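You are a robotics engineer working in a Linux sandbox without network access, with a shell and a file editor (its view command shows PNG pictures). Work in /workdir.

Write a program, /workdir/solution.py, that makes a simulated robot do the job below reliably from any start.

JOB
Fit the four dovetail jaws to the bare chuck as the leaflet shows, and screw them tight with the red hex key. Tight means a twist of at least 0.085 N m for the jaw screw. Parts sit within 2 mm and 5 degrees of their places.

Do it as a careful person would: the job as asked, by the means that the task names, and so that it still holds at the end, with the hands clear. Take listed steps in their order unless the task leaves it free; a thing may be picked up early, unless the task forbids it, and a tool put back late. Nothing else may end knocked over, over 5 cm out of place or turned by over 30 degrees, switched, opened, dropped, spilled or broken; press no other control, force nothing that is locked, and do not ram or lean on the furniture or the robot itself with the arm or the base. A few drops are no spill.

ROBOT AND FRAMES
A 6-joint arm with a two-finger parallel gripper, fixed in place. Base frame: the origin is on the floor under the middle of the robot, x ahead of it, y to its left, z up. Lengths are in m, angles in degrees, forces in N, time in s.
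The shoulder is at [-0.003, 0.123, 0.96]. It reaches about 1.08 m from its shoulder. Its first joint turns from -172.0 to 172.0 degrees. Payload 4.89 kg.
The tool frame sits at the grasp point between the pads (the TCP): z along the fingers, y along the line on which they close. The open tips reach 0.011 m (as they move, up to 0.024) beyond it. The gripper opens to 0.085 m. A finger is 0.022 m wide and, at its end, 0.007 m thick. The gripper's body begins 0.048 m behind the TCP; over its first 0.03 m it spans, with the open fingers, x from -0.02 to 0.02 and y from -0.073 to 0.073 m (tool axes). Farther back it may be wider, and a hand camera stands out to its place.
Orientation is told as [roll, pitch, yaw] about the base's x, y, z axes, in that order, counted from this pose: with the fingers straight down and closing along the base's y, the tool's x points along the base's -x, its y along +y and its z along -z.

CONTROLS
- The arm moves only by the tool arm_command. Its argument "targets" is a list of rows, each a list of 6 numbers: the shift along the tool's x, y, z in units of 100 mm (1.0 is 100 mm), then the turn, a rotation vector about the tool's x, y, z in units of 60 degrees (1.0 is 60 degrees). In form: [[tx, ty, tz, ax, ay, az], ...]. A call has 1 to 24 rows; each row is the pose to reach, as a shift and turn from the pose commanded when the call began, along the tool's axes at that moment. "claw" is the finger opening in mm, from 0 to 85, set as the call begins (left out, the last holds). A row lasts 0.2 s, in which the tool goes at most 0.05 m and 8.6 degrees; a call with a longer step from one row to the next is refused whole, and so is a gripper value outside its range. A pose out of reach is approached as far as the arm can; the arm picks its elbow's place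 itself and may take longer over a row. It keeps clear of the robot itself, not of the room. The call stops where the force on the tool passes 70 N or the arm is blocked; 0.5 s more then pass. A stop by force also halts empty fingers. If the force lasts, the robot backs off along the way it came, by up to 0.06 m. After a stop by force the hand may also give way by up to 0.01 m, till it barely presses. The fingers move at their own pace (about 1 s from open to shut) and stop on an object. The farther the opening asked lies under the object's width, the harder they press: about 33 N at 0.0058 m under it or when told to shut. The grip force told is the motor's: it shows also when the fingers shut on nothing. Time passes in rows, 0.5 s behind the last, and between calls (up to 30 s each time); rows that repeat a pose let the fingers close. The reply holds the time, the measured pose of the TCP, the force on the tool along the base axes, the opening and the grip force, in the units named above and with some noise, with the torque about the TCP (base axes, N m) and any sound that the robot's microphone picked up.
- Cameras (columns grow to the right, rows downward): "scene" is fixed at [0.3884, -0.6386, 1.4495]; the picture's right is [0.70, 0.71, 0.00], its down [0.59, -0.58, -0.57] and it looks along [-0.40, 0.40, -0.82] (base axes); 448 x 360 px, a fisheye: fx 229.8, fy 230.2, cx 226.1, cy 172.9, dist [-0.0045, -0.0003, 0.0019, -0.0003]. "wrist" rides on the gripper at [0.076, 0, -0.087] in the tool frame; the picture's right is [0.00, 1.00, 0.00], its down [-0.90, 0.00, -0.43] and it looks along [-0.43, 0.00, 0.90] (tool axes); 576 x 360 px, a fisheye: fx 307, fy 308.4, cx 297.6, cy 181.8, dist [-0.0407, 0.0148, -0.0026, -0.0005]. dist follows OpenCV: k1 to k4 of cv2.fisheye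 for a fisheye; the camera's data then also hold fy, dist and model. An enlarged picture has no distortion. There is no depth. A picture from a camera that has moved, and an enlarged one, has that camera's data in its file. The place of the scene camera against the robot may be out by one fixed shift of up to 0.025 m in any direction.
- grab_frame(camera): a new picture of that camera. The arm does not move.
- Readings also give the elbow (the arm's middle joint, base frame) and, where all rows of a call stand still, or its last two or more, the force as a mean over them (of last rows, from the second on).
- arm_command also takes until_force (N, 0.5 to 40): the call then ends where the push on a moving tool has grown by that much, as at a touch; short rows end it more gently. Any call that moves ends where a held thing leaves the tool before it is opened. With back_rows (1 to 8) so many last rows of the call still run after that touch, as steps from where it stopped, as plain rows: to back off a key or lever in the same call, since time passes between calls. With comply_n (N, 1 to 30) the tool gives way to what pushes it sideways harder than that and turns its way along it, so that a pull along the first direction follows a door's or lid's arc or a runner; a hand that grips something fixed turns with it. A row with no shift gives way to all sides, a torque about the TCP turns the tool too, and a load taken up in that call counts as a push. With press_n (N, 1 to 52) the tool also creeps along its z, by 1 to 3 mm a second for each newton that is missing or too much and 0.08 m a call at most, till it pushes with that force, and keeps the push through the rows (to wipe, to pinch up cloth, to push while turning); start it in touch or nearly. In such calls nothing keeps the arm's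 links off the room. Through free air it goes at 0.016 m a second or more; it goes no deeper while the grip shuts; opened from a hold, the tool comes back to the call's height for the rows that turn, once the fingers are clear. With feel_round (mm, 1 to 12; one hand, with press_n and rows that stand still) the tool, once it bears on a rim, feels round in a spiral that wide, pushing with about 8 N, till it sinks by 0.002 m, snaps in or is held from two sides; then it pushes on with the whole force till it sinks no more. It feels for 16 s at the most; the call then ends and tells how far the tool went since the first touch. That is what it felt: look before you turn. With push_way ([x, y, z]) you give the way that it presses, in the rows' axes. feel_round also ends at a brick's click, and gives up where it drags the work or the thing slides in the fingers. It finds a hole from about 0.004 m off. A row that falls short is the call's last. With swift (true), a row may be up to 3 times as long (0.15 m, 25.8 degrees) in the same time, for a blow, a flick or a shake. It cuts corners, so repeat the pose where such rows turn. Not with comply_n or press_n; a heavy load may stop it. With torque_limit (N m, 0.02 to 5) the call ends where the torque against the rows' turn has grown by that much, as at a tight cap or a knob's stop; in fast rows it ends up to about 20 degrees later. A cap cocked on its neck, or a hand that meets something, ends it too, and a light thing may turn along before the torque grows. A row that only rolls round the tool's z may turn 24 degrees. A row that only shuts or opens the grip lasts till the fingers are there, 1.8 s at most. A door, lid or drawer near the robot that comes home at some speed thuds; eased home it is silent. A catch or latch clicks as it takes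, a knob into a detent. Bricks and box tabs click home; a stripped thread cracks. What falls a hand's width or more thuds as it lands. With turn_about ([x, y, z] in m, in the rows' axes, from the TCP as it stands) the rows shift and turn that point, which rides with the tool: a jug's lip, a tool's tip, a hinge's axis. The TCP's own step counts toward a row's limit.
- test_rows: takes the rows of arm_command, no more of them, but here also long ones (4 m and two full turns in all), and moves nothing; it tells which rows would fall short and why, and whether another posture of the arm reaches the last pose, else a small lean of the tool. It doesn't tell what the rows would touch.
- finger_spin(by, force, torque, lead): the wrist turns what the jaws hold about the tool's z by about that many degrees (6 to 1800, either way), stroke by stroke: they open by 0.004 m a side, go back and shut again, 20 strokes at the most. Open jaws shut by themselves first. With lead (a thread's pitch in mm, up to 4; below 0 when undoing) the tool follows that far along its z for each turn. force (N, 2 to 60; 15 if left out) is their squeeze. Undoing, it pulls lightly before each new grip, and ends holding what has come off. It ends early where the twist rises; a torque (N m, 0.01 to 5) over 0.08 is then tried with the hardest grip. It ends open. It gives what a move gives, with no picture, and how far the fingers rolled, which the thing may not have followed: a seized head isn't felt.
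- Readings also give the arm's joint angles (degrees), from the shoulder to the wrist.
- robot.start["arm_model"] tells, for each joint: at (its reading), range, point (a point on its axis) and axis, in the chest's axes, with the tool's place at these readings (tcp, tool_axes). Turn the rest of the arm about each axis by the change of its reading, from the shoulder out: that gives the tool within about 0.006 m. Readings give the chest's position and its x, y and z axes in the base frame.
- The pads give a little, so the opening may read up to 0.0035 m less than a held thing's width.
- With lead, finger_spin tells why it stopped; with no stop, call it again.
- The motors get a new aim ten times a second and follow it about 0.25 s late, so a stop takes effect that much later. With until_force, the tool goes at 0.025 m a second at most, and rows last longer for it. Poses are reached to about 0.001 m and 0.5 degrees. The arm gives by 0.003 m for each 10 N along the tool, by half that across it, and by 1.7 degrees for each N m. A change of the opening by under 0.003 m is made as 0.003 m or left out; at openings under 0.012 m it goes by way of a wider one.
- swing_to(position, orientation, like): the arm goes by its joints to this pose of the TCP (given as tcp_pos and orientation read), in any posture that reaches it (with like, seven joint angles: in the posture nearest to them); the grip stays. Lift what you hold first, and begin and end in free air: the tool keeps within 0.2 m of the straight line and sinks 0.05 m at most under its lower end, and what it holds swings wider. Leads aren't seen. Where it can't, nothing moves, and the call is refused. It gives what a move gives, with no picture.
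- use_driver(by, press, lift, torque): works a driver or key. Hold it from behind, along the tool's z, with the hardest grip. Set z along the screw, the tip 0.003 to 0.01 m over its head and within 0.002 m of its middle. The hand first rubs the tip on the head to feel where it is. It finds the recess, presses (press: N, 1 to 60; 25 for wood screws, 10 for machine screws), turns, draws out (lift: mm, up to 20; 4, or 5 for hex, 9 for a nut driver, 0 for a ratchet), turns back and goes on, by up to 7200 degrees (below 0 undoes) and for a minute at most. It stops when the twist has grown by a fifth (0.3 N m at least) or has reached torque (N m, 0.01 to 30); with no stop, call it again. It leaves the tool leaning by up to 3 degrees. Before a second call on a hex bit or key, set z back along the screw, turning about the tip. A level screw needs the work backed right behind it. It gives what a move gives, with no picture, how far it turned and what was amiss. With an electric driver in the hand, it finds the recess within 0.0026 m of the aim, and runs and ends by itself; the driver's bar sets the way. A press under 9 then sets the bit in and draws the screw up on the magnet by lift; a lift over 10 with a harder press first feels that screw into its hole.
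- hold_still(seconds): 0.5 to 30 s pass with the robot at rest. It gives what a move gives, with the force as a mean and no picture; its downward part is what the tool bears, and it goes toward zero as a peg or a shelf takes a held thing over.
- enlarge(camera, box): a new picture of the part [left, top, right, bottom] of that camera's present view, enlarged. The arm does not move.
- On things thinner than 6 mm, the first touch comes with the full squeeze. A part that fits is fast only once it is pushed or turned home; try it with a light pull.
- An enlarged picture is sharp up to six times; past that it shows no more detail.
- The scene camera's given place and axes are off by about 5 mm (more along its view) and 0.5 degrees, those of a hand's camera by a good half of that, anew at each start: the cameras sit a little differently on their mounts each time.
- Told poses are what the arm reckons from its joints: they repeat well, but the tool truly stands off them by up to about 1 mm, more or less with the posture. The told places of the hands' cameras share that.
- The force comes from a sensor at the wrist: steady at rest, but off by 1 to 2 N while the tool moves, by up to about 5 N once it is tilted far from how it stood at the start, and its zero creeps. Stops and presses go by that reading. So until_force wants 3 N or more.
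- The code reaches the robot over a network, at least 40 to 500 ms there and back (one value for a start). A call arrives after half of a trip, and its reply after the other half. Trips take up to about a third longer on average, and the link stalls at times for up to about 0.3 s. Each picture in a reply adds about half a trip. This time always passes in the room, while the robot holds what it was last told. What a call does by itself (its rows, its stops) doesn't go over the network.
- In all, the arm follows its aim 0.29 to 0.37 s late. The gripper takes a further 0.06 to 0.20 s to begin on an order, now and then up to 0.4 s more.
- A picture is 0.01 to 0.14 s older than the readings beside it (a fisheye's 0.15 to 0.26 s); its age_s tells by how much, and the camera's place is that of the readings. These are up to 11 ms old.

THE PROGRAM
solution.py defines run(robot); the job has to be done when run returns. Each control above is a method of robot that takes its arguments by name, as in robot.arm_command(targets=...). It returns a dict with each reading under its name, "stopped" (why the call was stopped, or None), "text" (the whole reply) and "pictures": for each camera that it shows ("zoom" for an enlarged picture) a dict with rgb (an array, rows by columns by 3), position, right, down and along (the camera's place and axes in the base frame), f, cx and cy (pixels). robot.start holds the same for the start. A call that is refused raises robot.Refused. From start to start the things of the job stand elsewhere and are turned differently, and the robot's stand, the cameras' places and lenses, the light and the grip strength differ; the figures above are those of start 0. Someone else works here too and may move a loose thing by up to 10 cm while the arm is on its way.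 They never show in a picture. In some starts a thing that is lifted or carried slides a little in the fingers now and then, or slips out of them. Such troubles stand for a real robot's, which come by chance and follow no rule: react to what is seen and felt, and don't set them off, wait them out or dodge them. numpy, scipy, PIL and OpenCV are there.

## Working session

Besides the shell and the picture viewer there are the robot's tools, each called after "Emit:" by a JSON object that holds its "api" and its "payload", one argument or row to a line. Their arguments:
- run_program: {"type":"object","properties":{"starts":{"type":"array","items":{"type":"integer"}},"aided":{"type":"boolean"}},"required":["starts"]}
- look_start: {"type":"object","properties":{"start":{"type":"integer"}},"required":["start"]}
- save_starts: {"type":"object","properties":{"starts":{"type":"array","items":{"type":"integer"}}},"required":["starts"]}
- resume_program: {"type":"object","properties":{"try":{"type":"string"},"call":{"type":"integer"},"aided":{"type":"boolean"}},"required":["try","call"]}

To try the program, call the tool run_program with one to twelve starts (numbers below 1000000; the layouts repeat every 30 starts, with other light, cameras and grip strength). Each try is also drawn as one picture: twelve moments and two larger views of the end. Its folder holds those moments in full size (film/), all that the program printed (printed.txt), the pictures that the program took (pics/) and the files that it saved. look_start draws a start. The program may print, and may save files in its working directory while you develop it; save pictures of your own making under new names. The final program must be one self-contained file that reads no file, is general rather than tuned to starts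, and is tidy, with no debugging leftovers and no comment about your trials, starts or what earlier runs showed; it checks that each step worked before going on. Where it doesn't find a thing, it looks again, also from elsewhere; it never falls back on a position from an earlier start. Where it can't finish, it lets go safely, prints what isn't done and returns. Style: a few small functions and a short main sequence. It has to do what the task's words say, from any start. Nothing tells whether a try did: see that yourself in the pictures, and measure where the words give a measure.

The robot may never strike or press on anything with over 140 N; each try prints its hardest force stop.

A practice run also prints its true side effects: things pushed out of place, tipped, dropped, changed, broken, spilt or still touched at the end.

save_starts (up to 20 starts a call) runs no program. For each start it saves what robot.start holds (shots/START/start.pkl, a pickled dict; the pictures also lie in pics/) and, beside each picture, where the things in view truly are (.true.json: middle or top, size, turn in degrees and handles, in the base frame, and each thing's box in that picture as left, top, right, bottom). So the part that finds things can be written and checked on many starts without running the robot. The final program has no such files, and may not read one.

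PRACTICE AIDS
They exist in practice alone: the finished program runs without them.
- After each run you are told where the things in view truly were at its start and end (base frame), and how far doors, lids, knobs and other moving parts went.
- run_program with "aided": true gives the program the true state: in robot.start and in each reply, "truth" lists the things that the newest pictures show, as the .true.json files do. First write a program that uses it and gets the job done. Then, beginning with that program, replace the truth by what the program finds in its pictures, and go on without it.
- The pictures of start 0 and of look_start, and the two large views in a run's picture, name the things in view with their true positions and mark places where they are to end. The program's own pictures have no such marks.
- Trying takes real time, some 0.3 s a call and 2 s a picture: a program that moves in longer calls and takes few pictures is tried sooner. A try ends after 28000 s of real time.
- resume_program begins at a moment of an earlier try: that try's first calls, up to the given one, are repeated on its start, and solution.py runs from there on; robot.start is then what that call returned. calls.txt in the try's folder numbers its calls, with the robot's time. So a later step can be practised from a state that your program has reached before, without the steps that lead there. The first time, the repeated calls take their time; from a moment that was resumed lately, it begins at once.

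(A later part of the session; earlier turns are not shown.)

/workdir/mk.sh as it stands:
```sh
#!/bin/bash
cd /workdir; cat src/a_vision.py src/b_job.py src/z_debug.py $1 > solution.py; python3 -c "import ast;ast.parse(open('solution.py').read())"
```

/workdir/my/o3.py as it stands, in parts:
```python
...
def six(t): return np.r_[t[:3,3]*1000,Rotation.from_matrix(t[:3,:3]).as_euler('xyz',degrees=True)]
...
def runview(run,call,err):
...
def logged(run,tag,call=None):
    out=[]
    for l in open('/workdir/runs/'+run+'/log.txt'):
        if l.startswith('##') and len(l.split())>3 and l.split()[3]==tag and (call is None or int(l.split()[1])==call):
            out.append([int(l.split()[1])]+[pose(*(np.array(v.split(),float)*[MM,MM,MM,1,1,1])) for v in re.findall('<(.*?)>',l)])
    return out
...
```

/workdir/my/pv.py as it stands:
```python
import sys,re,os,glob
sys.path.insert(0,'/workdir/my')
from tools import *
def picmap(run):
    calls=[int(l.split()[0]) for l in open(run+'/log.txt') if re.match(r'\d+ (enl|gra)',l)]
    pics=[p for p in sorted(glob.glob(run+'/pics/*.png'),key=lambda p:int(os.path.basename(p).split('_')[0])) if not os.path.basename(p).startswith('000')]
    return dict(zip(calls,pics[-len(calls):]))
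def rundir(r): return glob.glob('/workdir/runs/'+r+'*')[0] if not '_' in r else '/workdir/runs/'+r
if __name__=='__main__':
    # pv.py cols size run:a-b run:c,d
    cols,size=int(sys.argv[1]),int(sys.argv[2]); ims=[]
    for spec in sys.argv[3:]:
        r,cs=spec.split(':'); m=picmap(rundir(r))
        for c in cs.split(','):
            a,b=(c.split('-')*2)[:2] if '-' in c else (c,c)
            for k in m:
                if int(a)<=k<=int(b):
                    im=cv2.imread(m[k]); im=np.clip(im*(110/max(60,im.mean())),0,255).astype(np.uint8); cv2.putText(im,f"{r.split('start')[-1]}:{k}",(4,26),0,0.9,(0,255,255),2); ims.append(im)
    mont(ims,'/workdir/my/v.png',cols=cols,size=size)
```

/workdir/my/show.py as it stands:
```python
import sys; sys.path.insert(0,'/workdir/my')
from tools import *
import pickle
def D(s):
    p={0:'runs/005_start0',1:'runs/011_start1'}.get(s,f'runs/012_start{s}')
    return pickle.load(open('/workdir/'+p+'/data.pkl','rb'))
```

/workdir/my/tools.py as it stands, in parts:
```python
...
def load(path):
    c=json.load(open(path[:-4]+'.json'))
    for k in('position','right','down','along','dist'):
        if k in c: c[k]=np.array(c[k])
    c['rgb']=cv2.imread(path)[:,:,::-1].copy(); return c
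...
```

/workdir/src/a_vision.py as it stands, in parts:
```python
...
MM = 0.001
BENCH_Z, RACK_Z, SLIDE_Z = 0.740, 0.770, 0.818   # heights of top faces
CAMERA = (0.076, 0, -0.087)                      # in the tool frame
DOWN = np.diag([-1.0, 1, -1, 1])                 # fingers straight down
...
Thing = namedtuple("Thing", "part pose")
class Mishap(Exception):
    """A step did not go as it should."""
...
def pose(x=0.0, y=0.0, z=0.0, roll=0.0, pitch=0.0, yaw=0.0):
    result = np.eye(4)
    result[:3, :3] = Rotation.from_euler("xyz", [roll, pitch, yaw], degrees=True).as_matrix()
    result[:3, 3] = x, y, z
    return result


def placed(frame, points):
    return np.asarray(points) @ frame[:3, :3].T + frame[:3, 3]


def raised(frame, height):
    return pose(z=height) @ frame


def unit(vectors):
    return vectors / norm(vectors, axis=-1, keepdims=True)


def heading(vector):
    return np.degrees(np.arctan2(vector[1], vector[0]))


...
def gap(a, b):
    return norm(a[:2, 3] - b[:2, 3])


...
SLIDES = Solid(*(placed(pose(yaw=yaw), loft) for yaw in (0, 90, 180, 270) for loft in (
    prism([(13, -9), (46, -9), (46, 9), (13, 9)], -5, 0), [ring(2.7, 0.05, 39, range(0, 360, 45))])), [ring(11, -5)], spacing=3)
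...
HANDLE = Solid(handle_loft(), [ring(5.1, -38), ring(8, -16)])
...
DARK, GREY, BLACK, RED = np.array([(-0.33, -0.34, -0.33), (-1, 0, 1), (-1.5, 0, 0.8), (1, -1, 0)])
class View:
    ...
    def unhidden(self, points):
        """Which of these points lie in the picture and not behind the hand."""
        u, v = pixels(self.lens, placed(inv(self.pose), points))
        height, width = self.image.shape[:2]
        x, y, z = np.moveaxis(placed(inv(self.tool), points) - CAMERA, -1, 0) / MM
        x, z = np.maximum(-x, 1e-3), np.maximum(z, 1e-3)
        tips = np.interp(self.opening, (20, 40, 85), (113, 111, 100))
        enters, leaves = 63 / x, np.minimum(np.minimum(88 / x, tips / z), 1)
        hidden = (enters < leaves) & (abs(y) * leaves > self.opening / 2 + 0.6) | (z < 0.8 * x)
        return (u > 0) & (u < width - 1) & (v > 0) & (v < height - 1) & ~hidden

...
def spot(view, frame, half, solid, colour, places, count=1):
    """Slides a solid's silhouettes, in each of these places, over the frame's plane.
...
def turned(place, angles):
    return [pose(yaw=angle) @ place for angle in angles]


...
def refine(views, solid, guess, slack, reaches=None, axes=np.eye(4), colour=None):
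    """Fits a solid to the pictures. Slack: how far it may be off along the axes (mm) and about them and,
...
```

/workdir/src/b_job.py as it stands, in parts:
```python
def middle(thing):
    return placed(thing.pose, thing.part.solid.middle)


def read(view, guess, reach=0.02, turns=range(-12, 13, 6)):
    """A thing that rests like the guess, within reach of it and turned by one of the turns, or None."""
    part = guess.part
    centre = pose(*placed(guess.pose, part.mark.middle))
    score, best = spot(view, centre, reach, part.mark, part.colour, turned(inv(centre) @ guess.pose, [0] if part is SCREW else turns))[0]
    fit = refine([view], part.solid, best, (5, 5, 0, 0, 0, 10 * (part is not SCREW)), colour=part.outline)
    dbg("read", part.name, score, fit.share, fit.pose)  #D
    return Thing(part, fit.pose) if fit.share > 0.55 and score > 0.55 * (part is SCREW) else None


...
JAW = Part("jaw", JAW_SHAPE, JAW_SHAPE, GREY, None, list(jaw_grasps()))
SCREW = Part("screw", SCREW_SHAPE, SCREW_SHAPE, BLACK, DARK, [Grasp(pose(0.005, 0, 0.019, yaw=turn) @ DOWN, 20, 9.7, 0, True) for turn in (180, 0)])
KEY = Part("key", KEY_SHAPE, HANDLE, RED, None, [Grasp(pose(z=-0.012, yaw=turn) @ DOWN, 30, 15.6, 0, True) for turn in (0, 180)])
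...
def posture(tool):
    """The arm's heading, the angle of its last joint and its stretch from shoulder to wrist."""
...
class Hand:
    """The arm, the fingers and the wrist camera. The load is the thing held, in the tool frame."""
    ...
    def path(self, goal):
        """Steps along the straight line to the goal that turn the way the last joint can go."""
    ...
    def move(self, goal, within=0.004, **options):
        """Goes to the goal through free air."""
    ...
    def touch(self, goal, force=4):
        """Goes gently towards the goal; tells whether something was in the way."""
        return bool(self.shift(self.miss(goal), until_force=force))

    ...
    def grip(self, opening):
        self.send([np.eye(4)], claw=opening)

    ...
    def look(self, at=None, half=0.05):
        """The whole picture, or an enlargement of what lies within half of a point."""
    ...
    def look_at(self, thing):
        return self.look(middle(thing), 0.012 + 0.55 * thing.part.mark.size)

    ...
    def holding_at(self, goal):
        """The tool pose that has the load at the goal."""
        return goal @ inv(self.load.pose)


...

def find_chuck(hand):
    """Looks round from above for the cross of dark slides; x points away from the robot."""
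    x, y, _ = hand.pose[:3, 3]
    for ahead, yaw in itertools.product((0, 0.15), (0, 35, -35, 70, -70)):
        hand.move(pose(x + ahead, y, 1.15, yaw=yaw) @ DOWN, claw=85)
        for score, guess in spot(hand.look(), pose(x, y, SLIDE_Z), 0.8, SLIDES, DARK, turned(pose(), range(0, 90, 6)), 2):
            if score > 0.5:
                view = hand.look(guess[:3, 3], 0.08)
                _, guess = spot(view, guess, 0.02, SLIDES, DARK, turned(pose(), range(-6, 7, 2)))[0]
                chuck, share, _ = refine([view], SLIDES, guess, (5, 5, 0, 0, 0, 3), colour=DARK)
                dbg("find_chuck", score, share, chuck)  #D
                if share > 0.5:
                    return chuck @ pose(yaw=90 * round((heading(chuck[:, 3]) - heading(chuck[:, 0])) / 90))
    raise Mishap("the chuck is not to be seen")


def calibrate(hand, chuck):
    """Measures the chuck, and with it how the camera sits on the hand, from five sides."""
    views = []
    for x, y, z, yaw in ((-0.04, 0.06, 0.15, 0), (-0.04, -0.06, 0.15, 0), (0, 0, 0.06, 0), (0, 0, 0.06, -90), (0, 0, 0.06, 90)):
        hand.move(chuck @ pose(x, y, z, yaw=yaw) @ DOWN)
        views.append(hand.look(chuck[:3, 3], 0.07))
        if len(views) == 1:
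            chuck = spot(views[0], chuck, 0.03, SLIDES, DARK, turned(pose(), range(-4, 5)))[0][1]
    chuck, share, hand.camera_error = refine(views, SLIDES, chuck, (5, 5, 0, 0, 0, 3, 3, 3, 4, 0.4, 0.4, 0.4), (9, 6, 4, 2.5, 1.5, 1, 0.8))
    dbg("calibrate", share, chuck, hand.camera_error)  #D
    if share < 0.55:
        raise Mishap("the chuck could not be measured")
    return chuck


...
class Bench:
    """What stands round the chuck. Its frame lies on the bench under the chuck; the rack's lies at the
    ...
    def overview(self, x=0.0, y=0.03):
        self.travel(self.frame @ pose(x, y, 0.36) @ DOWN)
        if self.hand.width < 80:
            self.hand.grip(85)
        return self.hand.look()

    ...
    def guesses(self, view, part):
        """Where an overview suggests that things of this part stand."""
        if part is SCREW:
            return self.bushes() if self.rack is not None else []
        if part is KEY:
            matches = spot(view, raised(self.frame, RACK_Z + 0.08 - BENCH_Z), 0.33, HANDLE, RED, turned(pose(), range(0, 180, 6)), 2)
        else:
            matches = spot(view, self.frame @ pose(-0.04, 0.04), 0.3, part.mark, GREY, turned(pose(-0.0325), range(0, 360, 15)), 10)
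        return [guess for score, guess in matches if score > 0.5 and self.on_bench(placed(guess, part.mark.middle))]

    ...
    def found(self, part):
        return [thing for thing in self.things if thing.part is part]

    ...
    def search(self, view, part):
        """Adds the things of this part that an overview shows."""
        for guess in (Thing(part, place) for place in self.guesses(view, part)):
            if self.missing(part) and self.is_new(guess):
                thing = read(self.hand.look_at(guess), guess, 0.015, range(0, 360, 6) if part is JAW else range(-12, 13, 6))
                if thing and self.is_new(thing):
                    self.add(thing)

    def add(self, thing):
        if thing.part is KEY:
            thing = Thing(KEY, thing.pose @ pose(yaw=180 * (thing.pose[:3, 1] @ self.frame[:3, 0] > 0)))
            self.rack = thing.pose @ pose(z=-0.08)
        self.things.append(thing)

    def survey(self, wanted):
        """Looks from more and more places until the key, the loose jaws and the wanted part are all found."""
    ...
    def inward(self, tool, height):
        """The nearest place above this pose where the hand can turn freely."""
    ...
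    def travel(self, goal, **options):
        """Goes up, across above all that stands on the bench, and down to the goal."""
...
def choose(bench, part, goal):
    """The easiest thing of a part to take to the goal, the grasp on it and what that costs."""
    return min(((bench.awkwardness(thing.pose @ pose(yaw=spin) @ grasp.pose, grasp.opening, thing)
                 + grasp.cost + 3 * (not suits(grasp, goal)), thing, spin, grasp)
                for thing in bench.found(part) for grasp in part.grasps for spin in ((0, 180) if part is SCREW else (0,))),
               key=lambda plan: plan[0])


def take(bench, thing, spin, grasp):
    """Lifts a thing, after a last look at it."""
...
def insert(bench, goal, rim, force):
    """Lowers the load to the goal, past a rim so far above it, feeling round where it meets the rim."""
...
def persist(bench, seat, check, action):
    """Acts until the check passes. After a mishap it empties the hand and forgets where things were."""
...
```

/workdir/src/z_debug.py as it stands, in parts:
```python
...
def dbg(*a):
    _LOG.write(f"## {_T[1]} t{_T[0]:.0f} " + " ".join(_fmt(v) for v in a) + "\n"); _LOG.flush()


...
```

View /workdir/my/v.png

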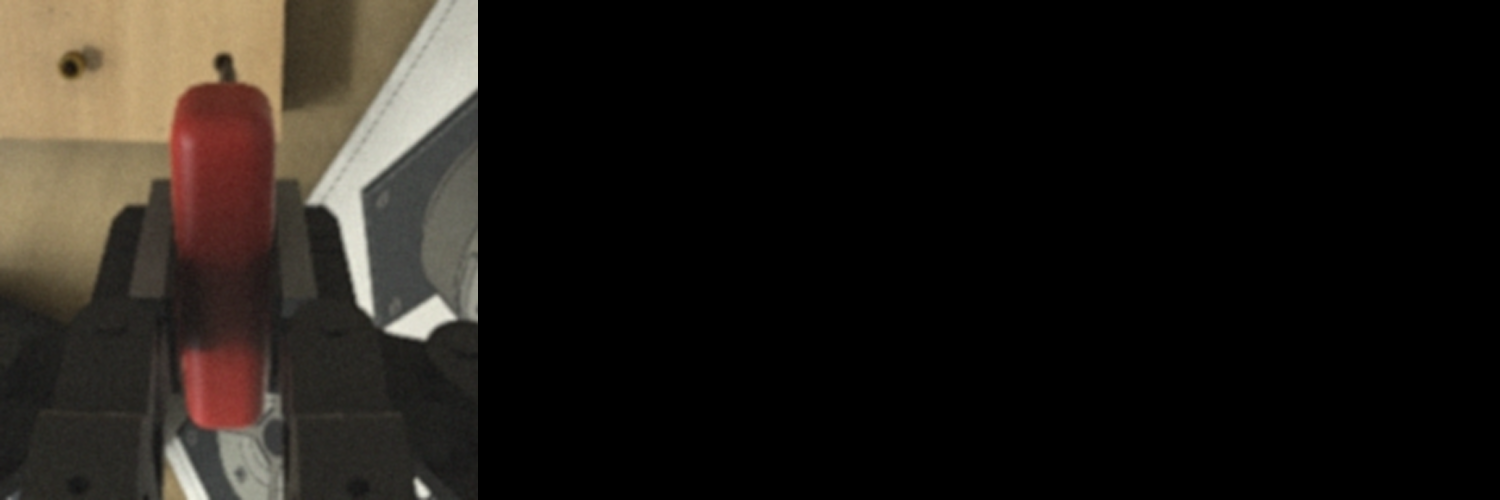

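```bash
cd /workdir/my; cat > t22.py <<'E'
from o3 import *
for d in sorted(glob.glob('/workdir/runs/014*')+glob.glob('/workdir/runs/019*'),key=lambda d:int(d.split('start')[1])):
    R=os.path.basename(d); L=open(d+'/log.txt').read()
    p=re.search(r' p(\[.*?\])',L)[1]; c=logged(R,'calibrate')
    print(R.split('start')[1],p,six(c[0][1])[[0,1,5]].round() if c else None, c[0][0] if c else '',end=' | ')
print()
R='019_start16'
for c in (3,5,9,13,15,20):
    v=runview(R,c,np.eye(4)); x,y=v.tool[:2,3]
    print(c,v.tool[:2,3],[(round(float(s),2),six(g)[:2].round()) for s,g in spot(v,pose(x,y,SLIDE_Z),.8,SLIDES,DARK,turned(pose(),range(0,90,6)),3)],
      [(round(float(s),2),six(g)[:2].round()) for s,g in spot(v,pose(x,y,.85),.8,HANDLE,RED,turned(pose(),range(0,180,10)),3)])
E
OMP_NUM_THREADS=2 python3 t22.py; python3 pv.py 3 560 019_start6:118-119 019_start19:410-411 019_start19:407 019_start6:115; python3 - <<'E'
import cv2
im=cv2.imread('/workdir/my/v.png'); print(im.shape)
E
```

```text
0 [0.4276, 0.3371, 1.1502] [781. 175.  -0.] 14 | 1 [0.4014, 0.2315, 1.1501] [680.  74.  -0.] 16 | 2 [0.2988, 0.2479, 1.1496] [781.  74.  -0.] 14 | 3 [0.5631, -0.2429, 1.1501] [830.  75.   0.] 16 | 4 [0.6196, 0.1226, 1.1502] [780.  74.  -0.] 15 | 5 [0.5551, 0.2379, 1.1502] [781. 225.   0.] 14 | 6 [0.4204, 0.4137, 1.1501] [780. 225.  -0.] 21 | 7 [0.3014, 0.3204, 1.1503] [499. 675.  45.] 14 | 8 [0.5439, 0.1263, 1.1503] [780. 125.  -0.] 15 | 9 [0.6036, 0.0613, 1.15] [730. 174.  -0.] 14 | 10 [0.607, -0.193, 1.1499] [780.  26.   0.] 19 | 11 [0.5567, 0.1095, 1.15] [780.  75.  -0.] 15 | 12 [0.5077, -0.2238, 1.15] [680. 124.  -0.] 21 | 13 [0.2778, 0.3693, 1.1497] [730. 175.  -0.] 14 | 14 [0.3981, -0.1733, 1.1499] [630. 125.  -0.] 18 | 15 [0.4314, -0.0398, 1.1502] [631.  74.  -0.] 15 | 16 [0.6349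, -0.0005, 1.15] None  | 17 [0.5438, 0.1365, 1.1499] [780. 125.  -0.] 15 | 18 [0.3952, 0.2849, 1.1499] [680. 226.  -0.] 15 | 19 [0.5605, -0.0118, 1.1505] [680.  75.  -0.] 15 | 
3 [ 0.63 -0.  ] [(0.47, array([760., 267.])), (0.46, array([1003., -126.])), (0.46, array([1024.,  -21.]))] [(0.76, array([657., 435.])), (0.61, array([ 987., -139.])), (0.48, array([761., 322.]))]
5 [ 0.64 -0.  ] [(0.45, array([677., 199.])), (0.43, array([535., 408.])), (0.4, array([769., 262.]))] [(0.52, array([1045., -405.])), (0.46, array([1019., -466.])), (0.45, array([1071., -430.]))]
9 [ 0.64 -0.  ] [(0.49, array([1003., -130.])), (0.48, array([1200., -227.])), (0.46, array([760., 267.]))] [(0.62, array([ 993., -146.])), (0.59, array([ 964., -172.])), (0.47, array([764., 319.]))]
13 [0.78 0.  ] [(0.45, array([1023., -117.])), (0.43, array([1182.,  159.])), (0.42, array([1119.,  -12.]))] [(0.83, array([659., 436.])), (0.67, array([1010., -135.])), (0.56, array([1146.,  142.]))]
15 [ 0.79 -0.  ] [(0.49, array([572., 426.])), (0.49, array([1032.,  305.])), (0.49, array([1200., -327.]))] [(0.82, array([660., 435.])), (0.67, array([1011., -143.])), (0.63, array([ 986., -168.]))]
20 [ 0.79 -0.  ] [(0.5, array([1023., -126.])), (0.49, array([1032.,  304.])), (0.48, array([1203., -336.]))] [(0.69, array([1014., -146.])), (0.65, array([ 988., -172.])), (0.53, array([1027.,  293.]))]
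(1120, 1680, 3)
```

View /workdir/my/v.png

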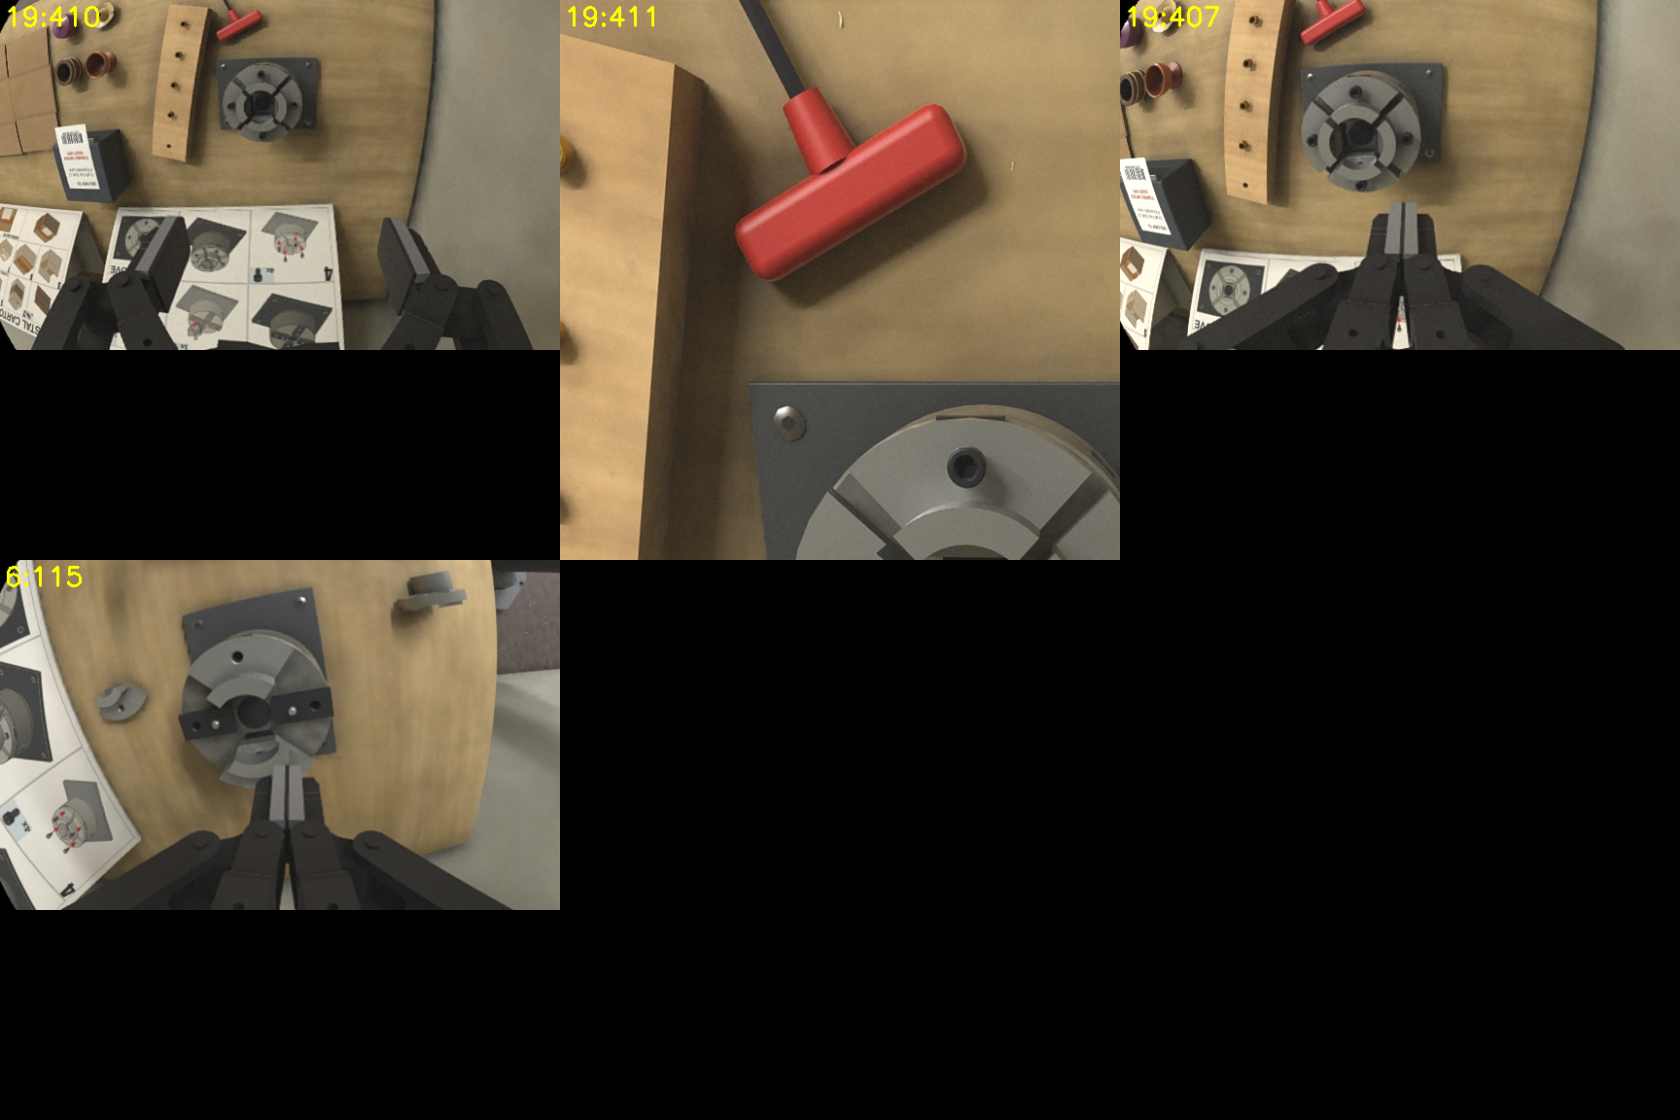

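```bash
cd /workdir; cp -r src src_v3; cat > my/ed.py <<'E'
class Ed:
    def __init__(s,f): s.f='/workdir/src/'+f; s.t=open(s.f).read()
    def rep(s,x,y):
        assert s.t.count(x)==1,(s.t.count(x),x); s.t=s.t.replace(x,y); return s
    def between(s,a,b,y):
        assert s.t.count(a)==1,(s.t.count(a),a); i=s.t.index(a); j=s.t.index(b,i+1) if b else len(s.t); s.t=s.t[:i]+y+s.t[j:]; return s
    def save(s): open(s.f,'w').write(s.t)
E
python3 - <<'E'
import sys; sys.path.insert(0,'my')
from ed import Ed
a=Ed('a_vision.py'); a.rep("| (z < 0.8 * x)","| (z < 0.8 * x) & (abs(y) > 0.1 * x)").save()
b=Ed('b_job.py')
b.rep("return self.look(middle(thing), 0.012 + 0.55 * thing.part.mark.size)","return self.look(placed(thing.pose, thing.part.mark.middle), 0.012 + 0.55 * thing.part.mark.size)")
b.rep("fit = refine([view], part.solid, best, (5, 5, 0","fit = refine([view], part.mark, best, (5, 5, 0")
b.between("def find_chuck(hand):","def calibrate",'''def chuck_in(hand, view):
    """The chuck's pose, with x away from the robot, if the view shows its cross of dark slides."""
    for score, guess in spot(view, pose(*hand.pose[:2, 3], SLIDE_Z), 0.8, SLIDES, DARK, turned(pose(), range(0, 90, 6)), 2):
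        if score > 0.5:
            close = hand.look(guess[:3, 3], 0.08)
            _, guess = spot(close, guess, 0.02, SLIDES, DARK, turned(pose(), range(-6, 7, 2)))[0]
            chuck, share, _ = refine([close], SLIDES, guess, (5, 5, 0, 0, 0, 3), colour=DARK)
            dbg("find_chuck", score, share, chuck)  #D
            if share > 0.5:
                return chuck @ pose(yaw=90 * round((heading(chuck[:, 3]) - heading(chuck[:, 0])) / 90))


def find_chuck(hand):
    """Looks round from above; while the chuck is not in sight, goes on to whatever looks most like the red key."""
    place, keys = hand.pose[:2, 3], []
    for _ in range(4):
        for yaw in (0, 35, -35, 70):
            hand.move(pose(*place, 1.15, yaw=yaw) @ DOWN, claw=85)
            view = hand.look()
            chuck = chuck_in(hand, view)
            if chuck is not None:
                return chuck
            keys += spot(view, pose(*place, KEY_Z), 0.8, HANDLE, RED, turned(pose(), range(0, 180, 12)), 2)
        _, key = max(keys, key=lambda match: match[0])
        keys = [(score - (gap(other, key) < 0.1), other) for score, other in keys]
        place = unit(key[:2, 3]) * np.clip(norm(key[:2, 3]) - 0.1, 0.55, 0.75)
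    raise Mishap("the chuck is not to be seen")


''')
b.rep("raised(self.frame, RACK_Z + 0.08 - BENCH_Z)","raised(self.frame, KEY_Z - BENCH_Z)")
b.rep('''        if thing.part is KEY:
            thing = Thing(KEY, thing.pose @ pose(yaw=180 * (thing.pose[:3, 1] @ self.frame[:3, 0] > 0)))
            self.rack = thing.pose @ pose(z=-0.08)
''','''        if thing.part is KEY and (self.rack is None or gap(self.rack, thing.pose) > 0.015):
            self.rack = thing.pose @ pose(z=RACK_Z - KEY_Z, yaw=180 * (thing.pose[:3, 1] @ self.frame[:3, 0] > 0))
''')
b.save()
a=Ed('a_vision.py'); a.rep("BENCH_Z, RACK_Z, SLIDE_Z = 0.740, 0.770, 0.818   # heights of top faces","BENCH_Z, RACK_Z, SLIDE_Z, KEY_Z = 0.740, 0.770, 0.818, 0.850   # heights of top faces").save()
E
cat > my/drop.py <<'E'


# ---- practice drop test: lets go of a carried thing somewhere on its way
_DROP = dict(left=None)
_send = Hand.send


def _dropping_send(self, steps, **options):
    if self.load and _DROP["left"] is not None:
        length = norm(steps[-1][:3, 3])
        if length > _DROP["left"] or "until_force" in options:
            k = 0 if "until_force" in options else sum(norm(s[:3, 3]) < _DROP["left"] for s in steps)
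            if k: _send(self, steps[:k])
            rest = [inv(steps[k - 1]) @ s for s in steps[k:k + 3]] if k else [np.eye(4)] if "until_force" in options else steps[:3]
            thing, self.load, _DROP["left"] = Thing(self.load.part, self.pose @ self.load.pose), None, None
            _send(self, rest, claw=min(85, self.grasp.opening + 15))
            dbg("DROP", thing.part.name, thing.pose)
            raise Mishap("the thing slipped out of the fingers")
        _DROP["left"] -= length
    return _send(self, steps, **options)


Hand.send = _dropping_send
E
cat > my/collect_drop.py <<'E'


def _run(robot):
    rng = np.random.default_rng(int(abs(robot.start["tcp_pos"][0]) * 1e4 + abs(robot.start["tcp_pos"][1]) * 1e6))
    hand = Hand(robot)
    bench = Bench(hand, calibrate(hand, find_chuck(hand)))
    seated = rng.choice([1, 2, 4, 4, 3, 0])
    for seat in bench.seats[:seated]:
        persist(bench, seat, jaw_is_fitted, fit_jaw)
    for seat in bench.seats[seated:]:
        seat.jaw = None
    bench.survey(SCREW)
    for k, part in enumerate([JAW] * (4 - seated) + [SCREW] * 4 + [KEY]):
        seat = bench.seats[seated] if part is JAW else bench.seats[k % 4]
        _DROP["left"] = rng.uniform(0.02, 0.3)
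        try:
            if not bench.found(part): continue
            goal = seat.place if part is JAW else seat.place @ pose(0.039, 0, 0.021)
            cost, thing, spin, grasp = choose(bench, part, goal)
            if cost == np.inf: continue
            take(bench, thing, spin, grasp)
            if part is KEY:
                bench.travel(pose(*placed(bench.frame, (-0.09, 0.11, 0.235)), yaw=heading(bench.frame[:, 0])) @ DOWN)
            else:
                bench.travel(raised(hand.holding_at(goal), 0.04))
            hand.touch(hand.pose)
        except Mishap as m:
            dbg("MISHAP", m)
            if hand.load: _DROP["left"] = 0; hand.load = None; hand.grip(60)
    truth = {}
    for place in ((0, 0.03), (-0.18, 0.03), (-0.1, 0.14), (0, -0.12), (-0.2, -0.1)):
        bench.overview(*place); dbg("OVERVIEW", bench.rack)
        for t in robot.grab_frame(camera="wrist")["truth"]:
            if t["name"] in ("dovetail jaw", "jaw screw", "red hex key"): truth[tuple(t["centre"])] = t
    done = []
    for c, t in truth.items():
        c = np.array(c)
        if t["tilt"] < 4 or any(norm(c - d) < 0.004 for d in done) or c[2] < 0.7: continue
        done.append(c)
        tools = [bench.inward(pose(*c[:2], 0.92, yaw=heading(c) + yaw) @ DOWN, 0.92) for yaw in range(-150, 151, 60)]
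        tools = [tool for tool in tools if abs(posture(tool)[1]) < 165]
        far = sorted(gap(tool @ pose(*CAMERA), bench.frame) for tool in tools)[-3]
        for tool in tools:
            if gap(tool @ pose(*CAMERA), bench.frame) >= far:
                try:
                    bench.travel(tool); hand.look(c + rng.normal(0, 0.005, 3), 0.045 + {"dovetail jaw": 0.035, "jaw screw": 0.01, "red hex key": 0.06}[t["name"]])
                    dbg("FALLEN", t["name"].split()[-1], pose(*c), t["tilt"])
                except Mishap as m:
                    dbg("MISHAP", m)
E
cat my/drop.py my/collect_drop.py > /tmp/x.py; ./mk.sh /tmp/x.py
```

```text
(no output)
```

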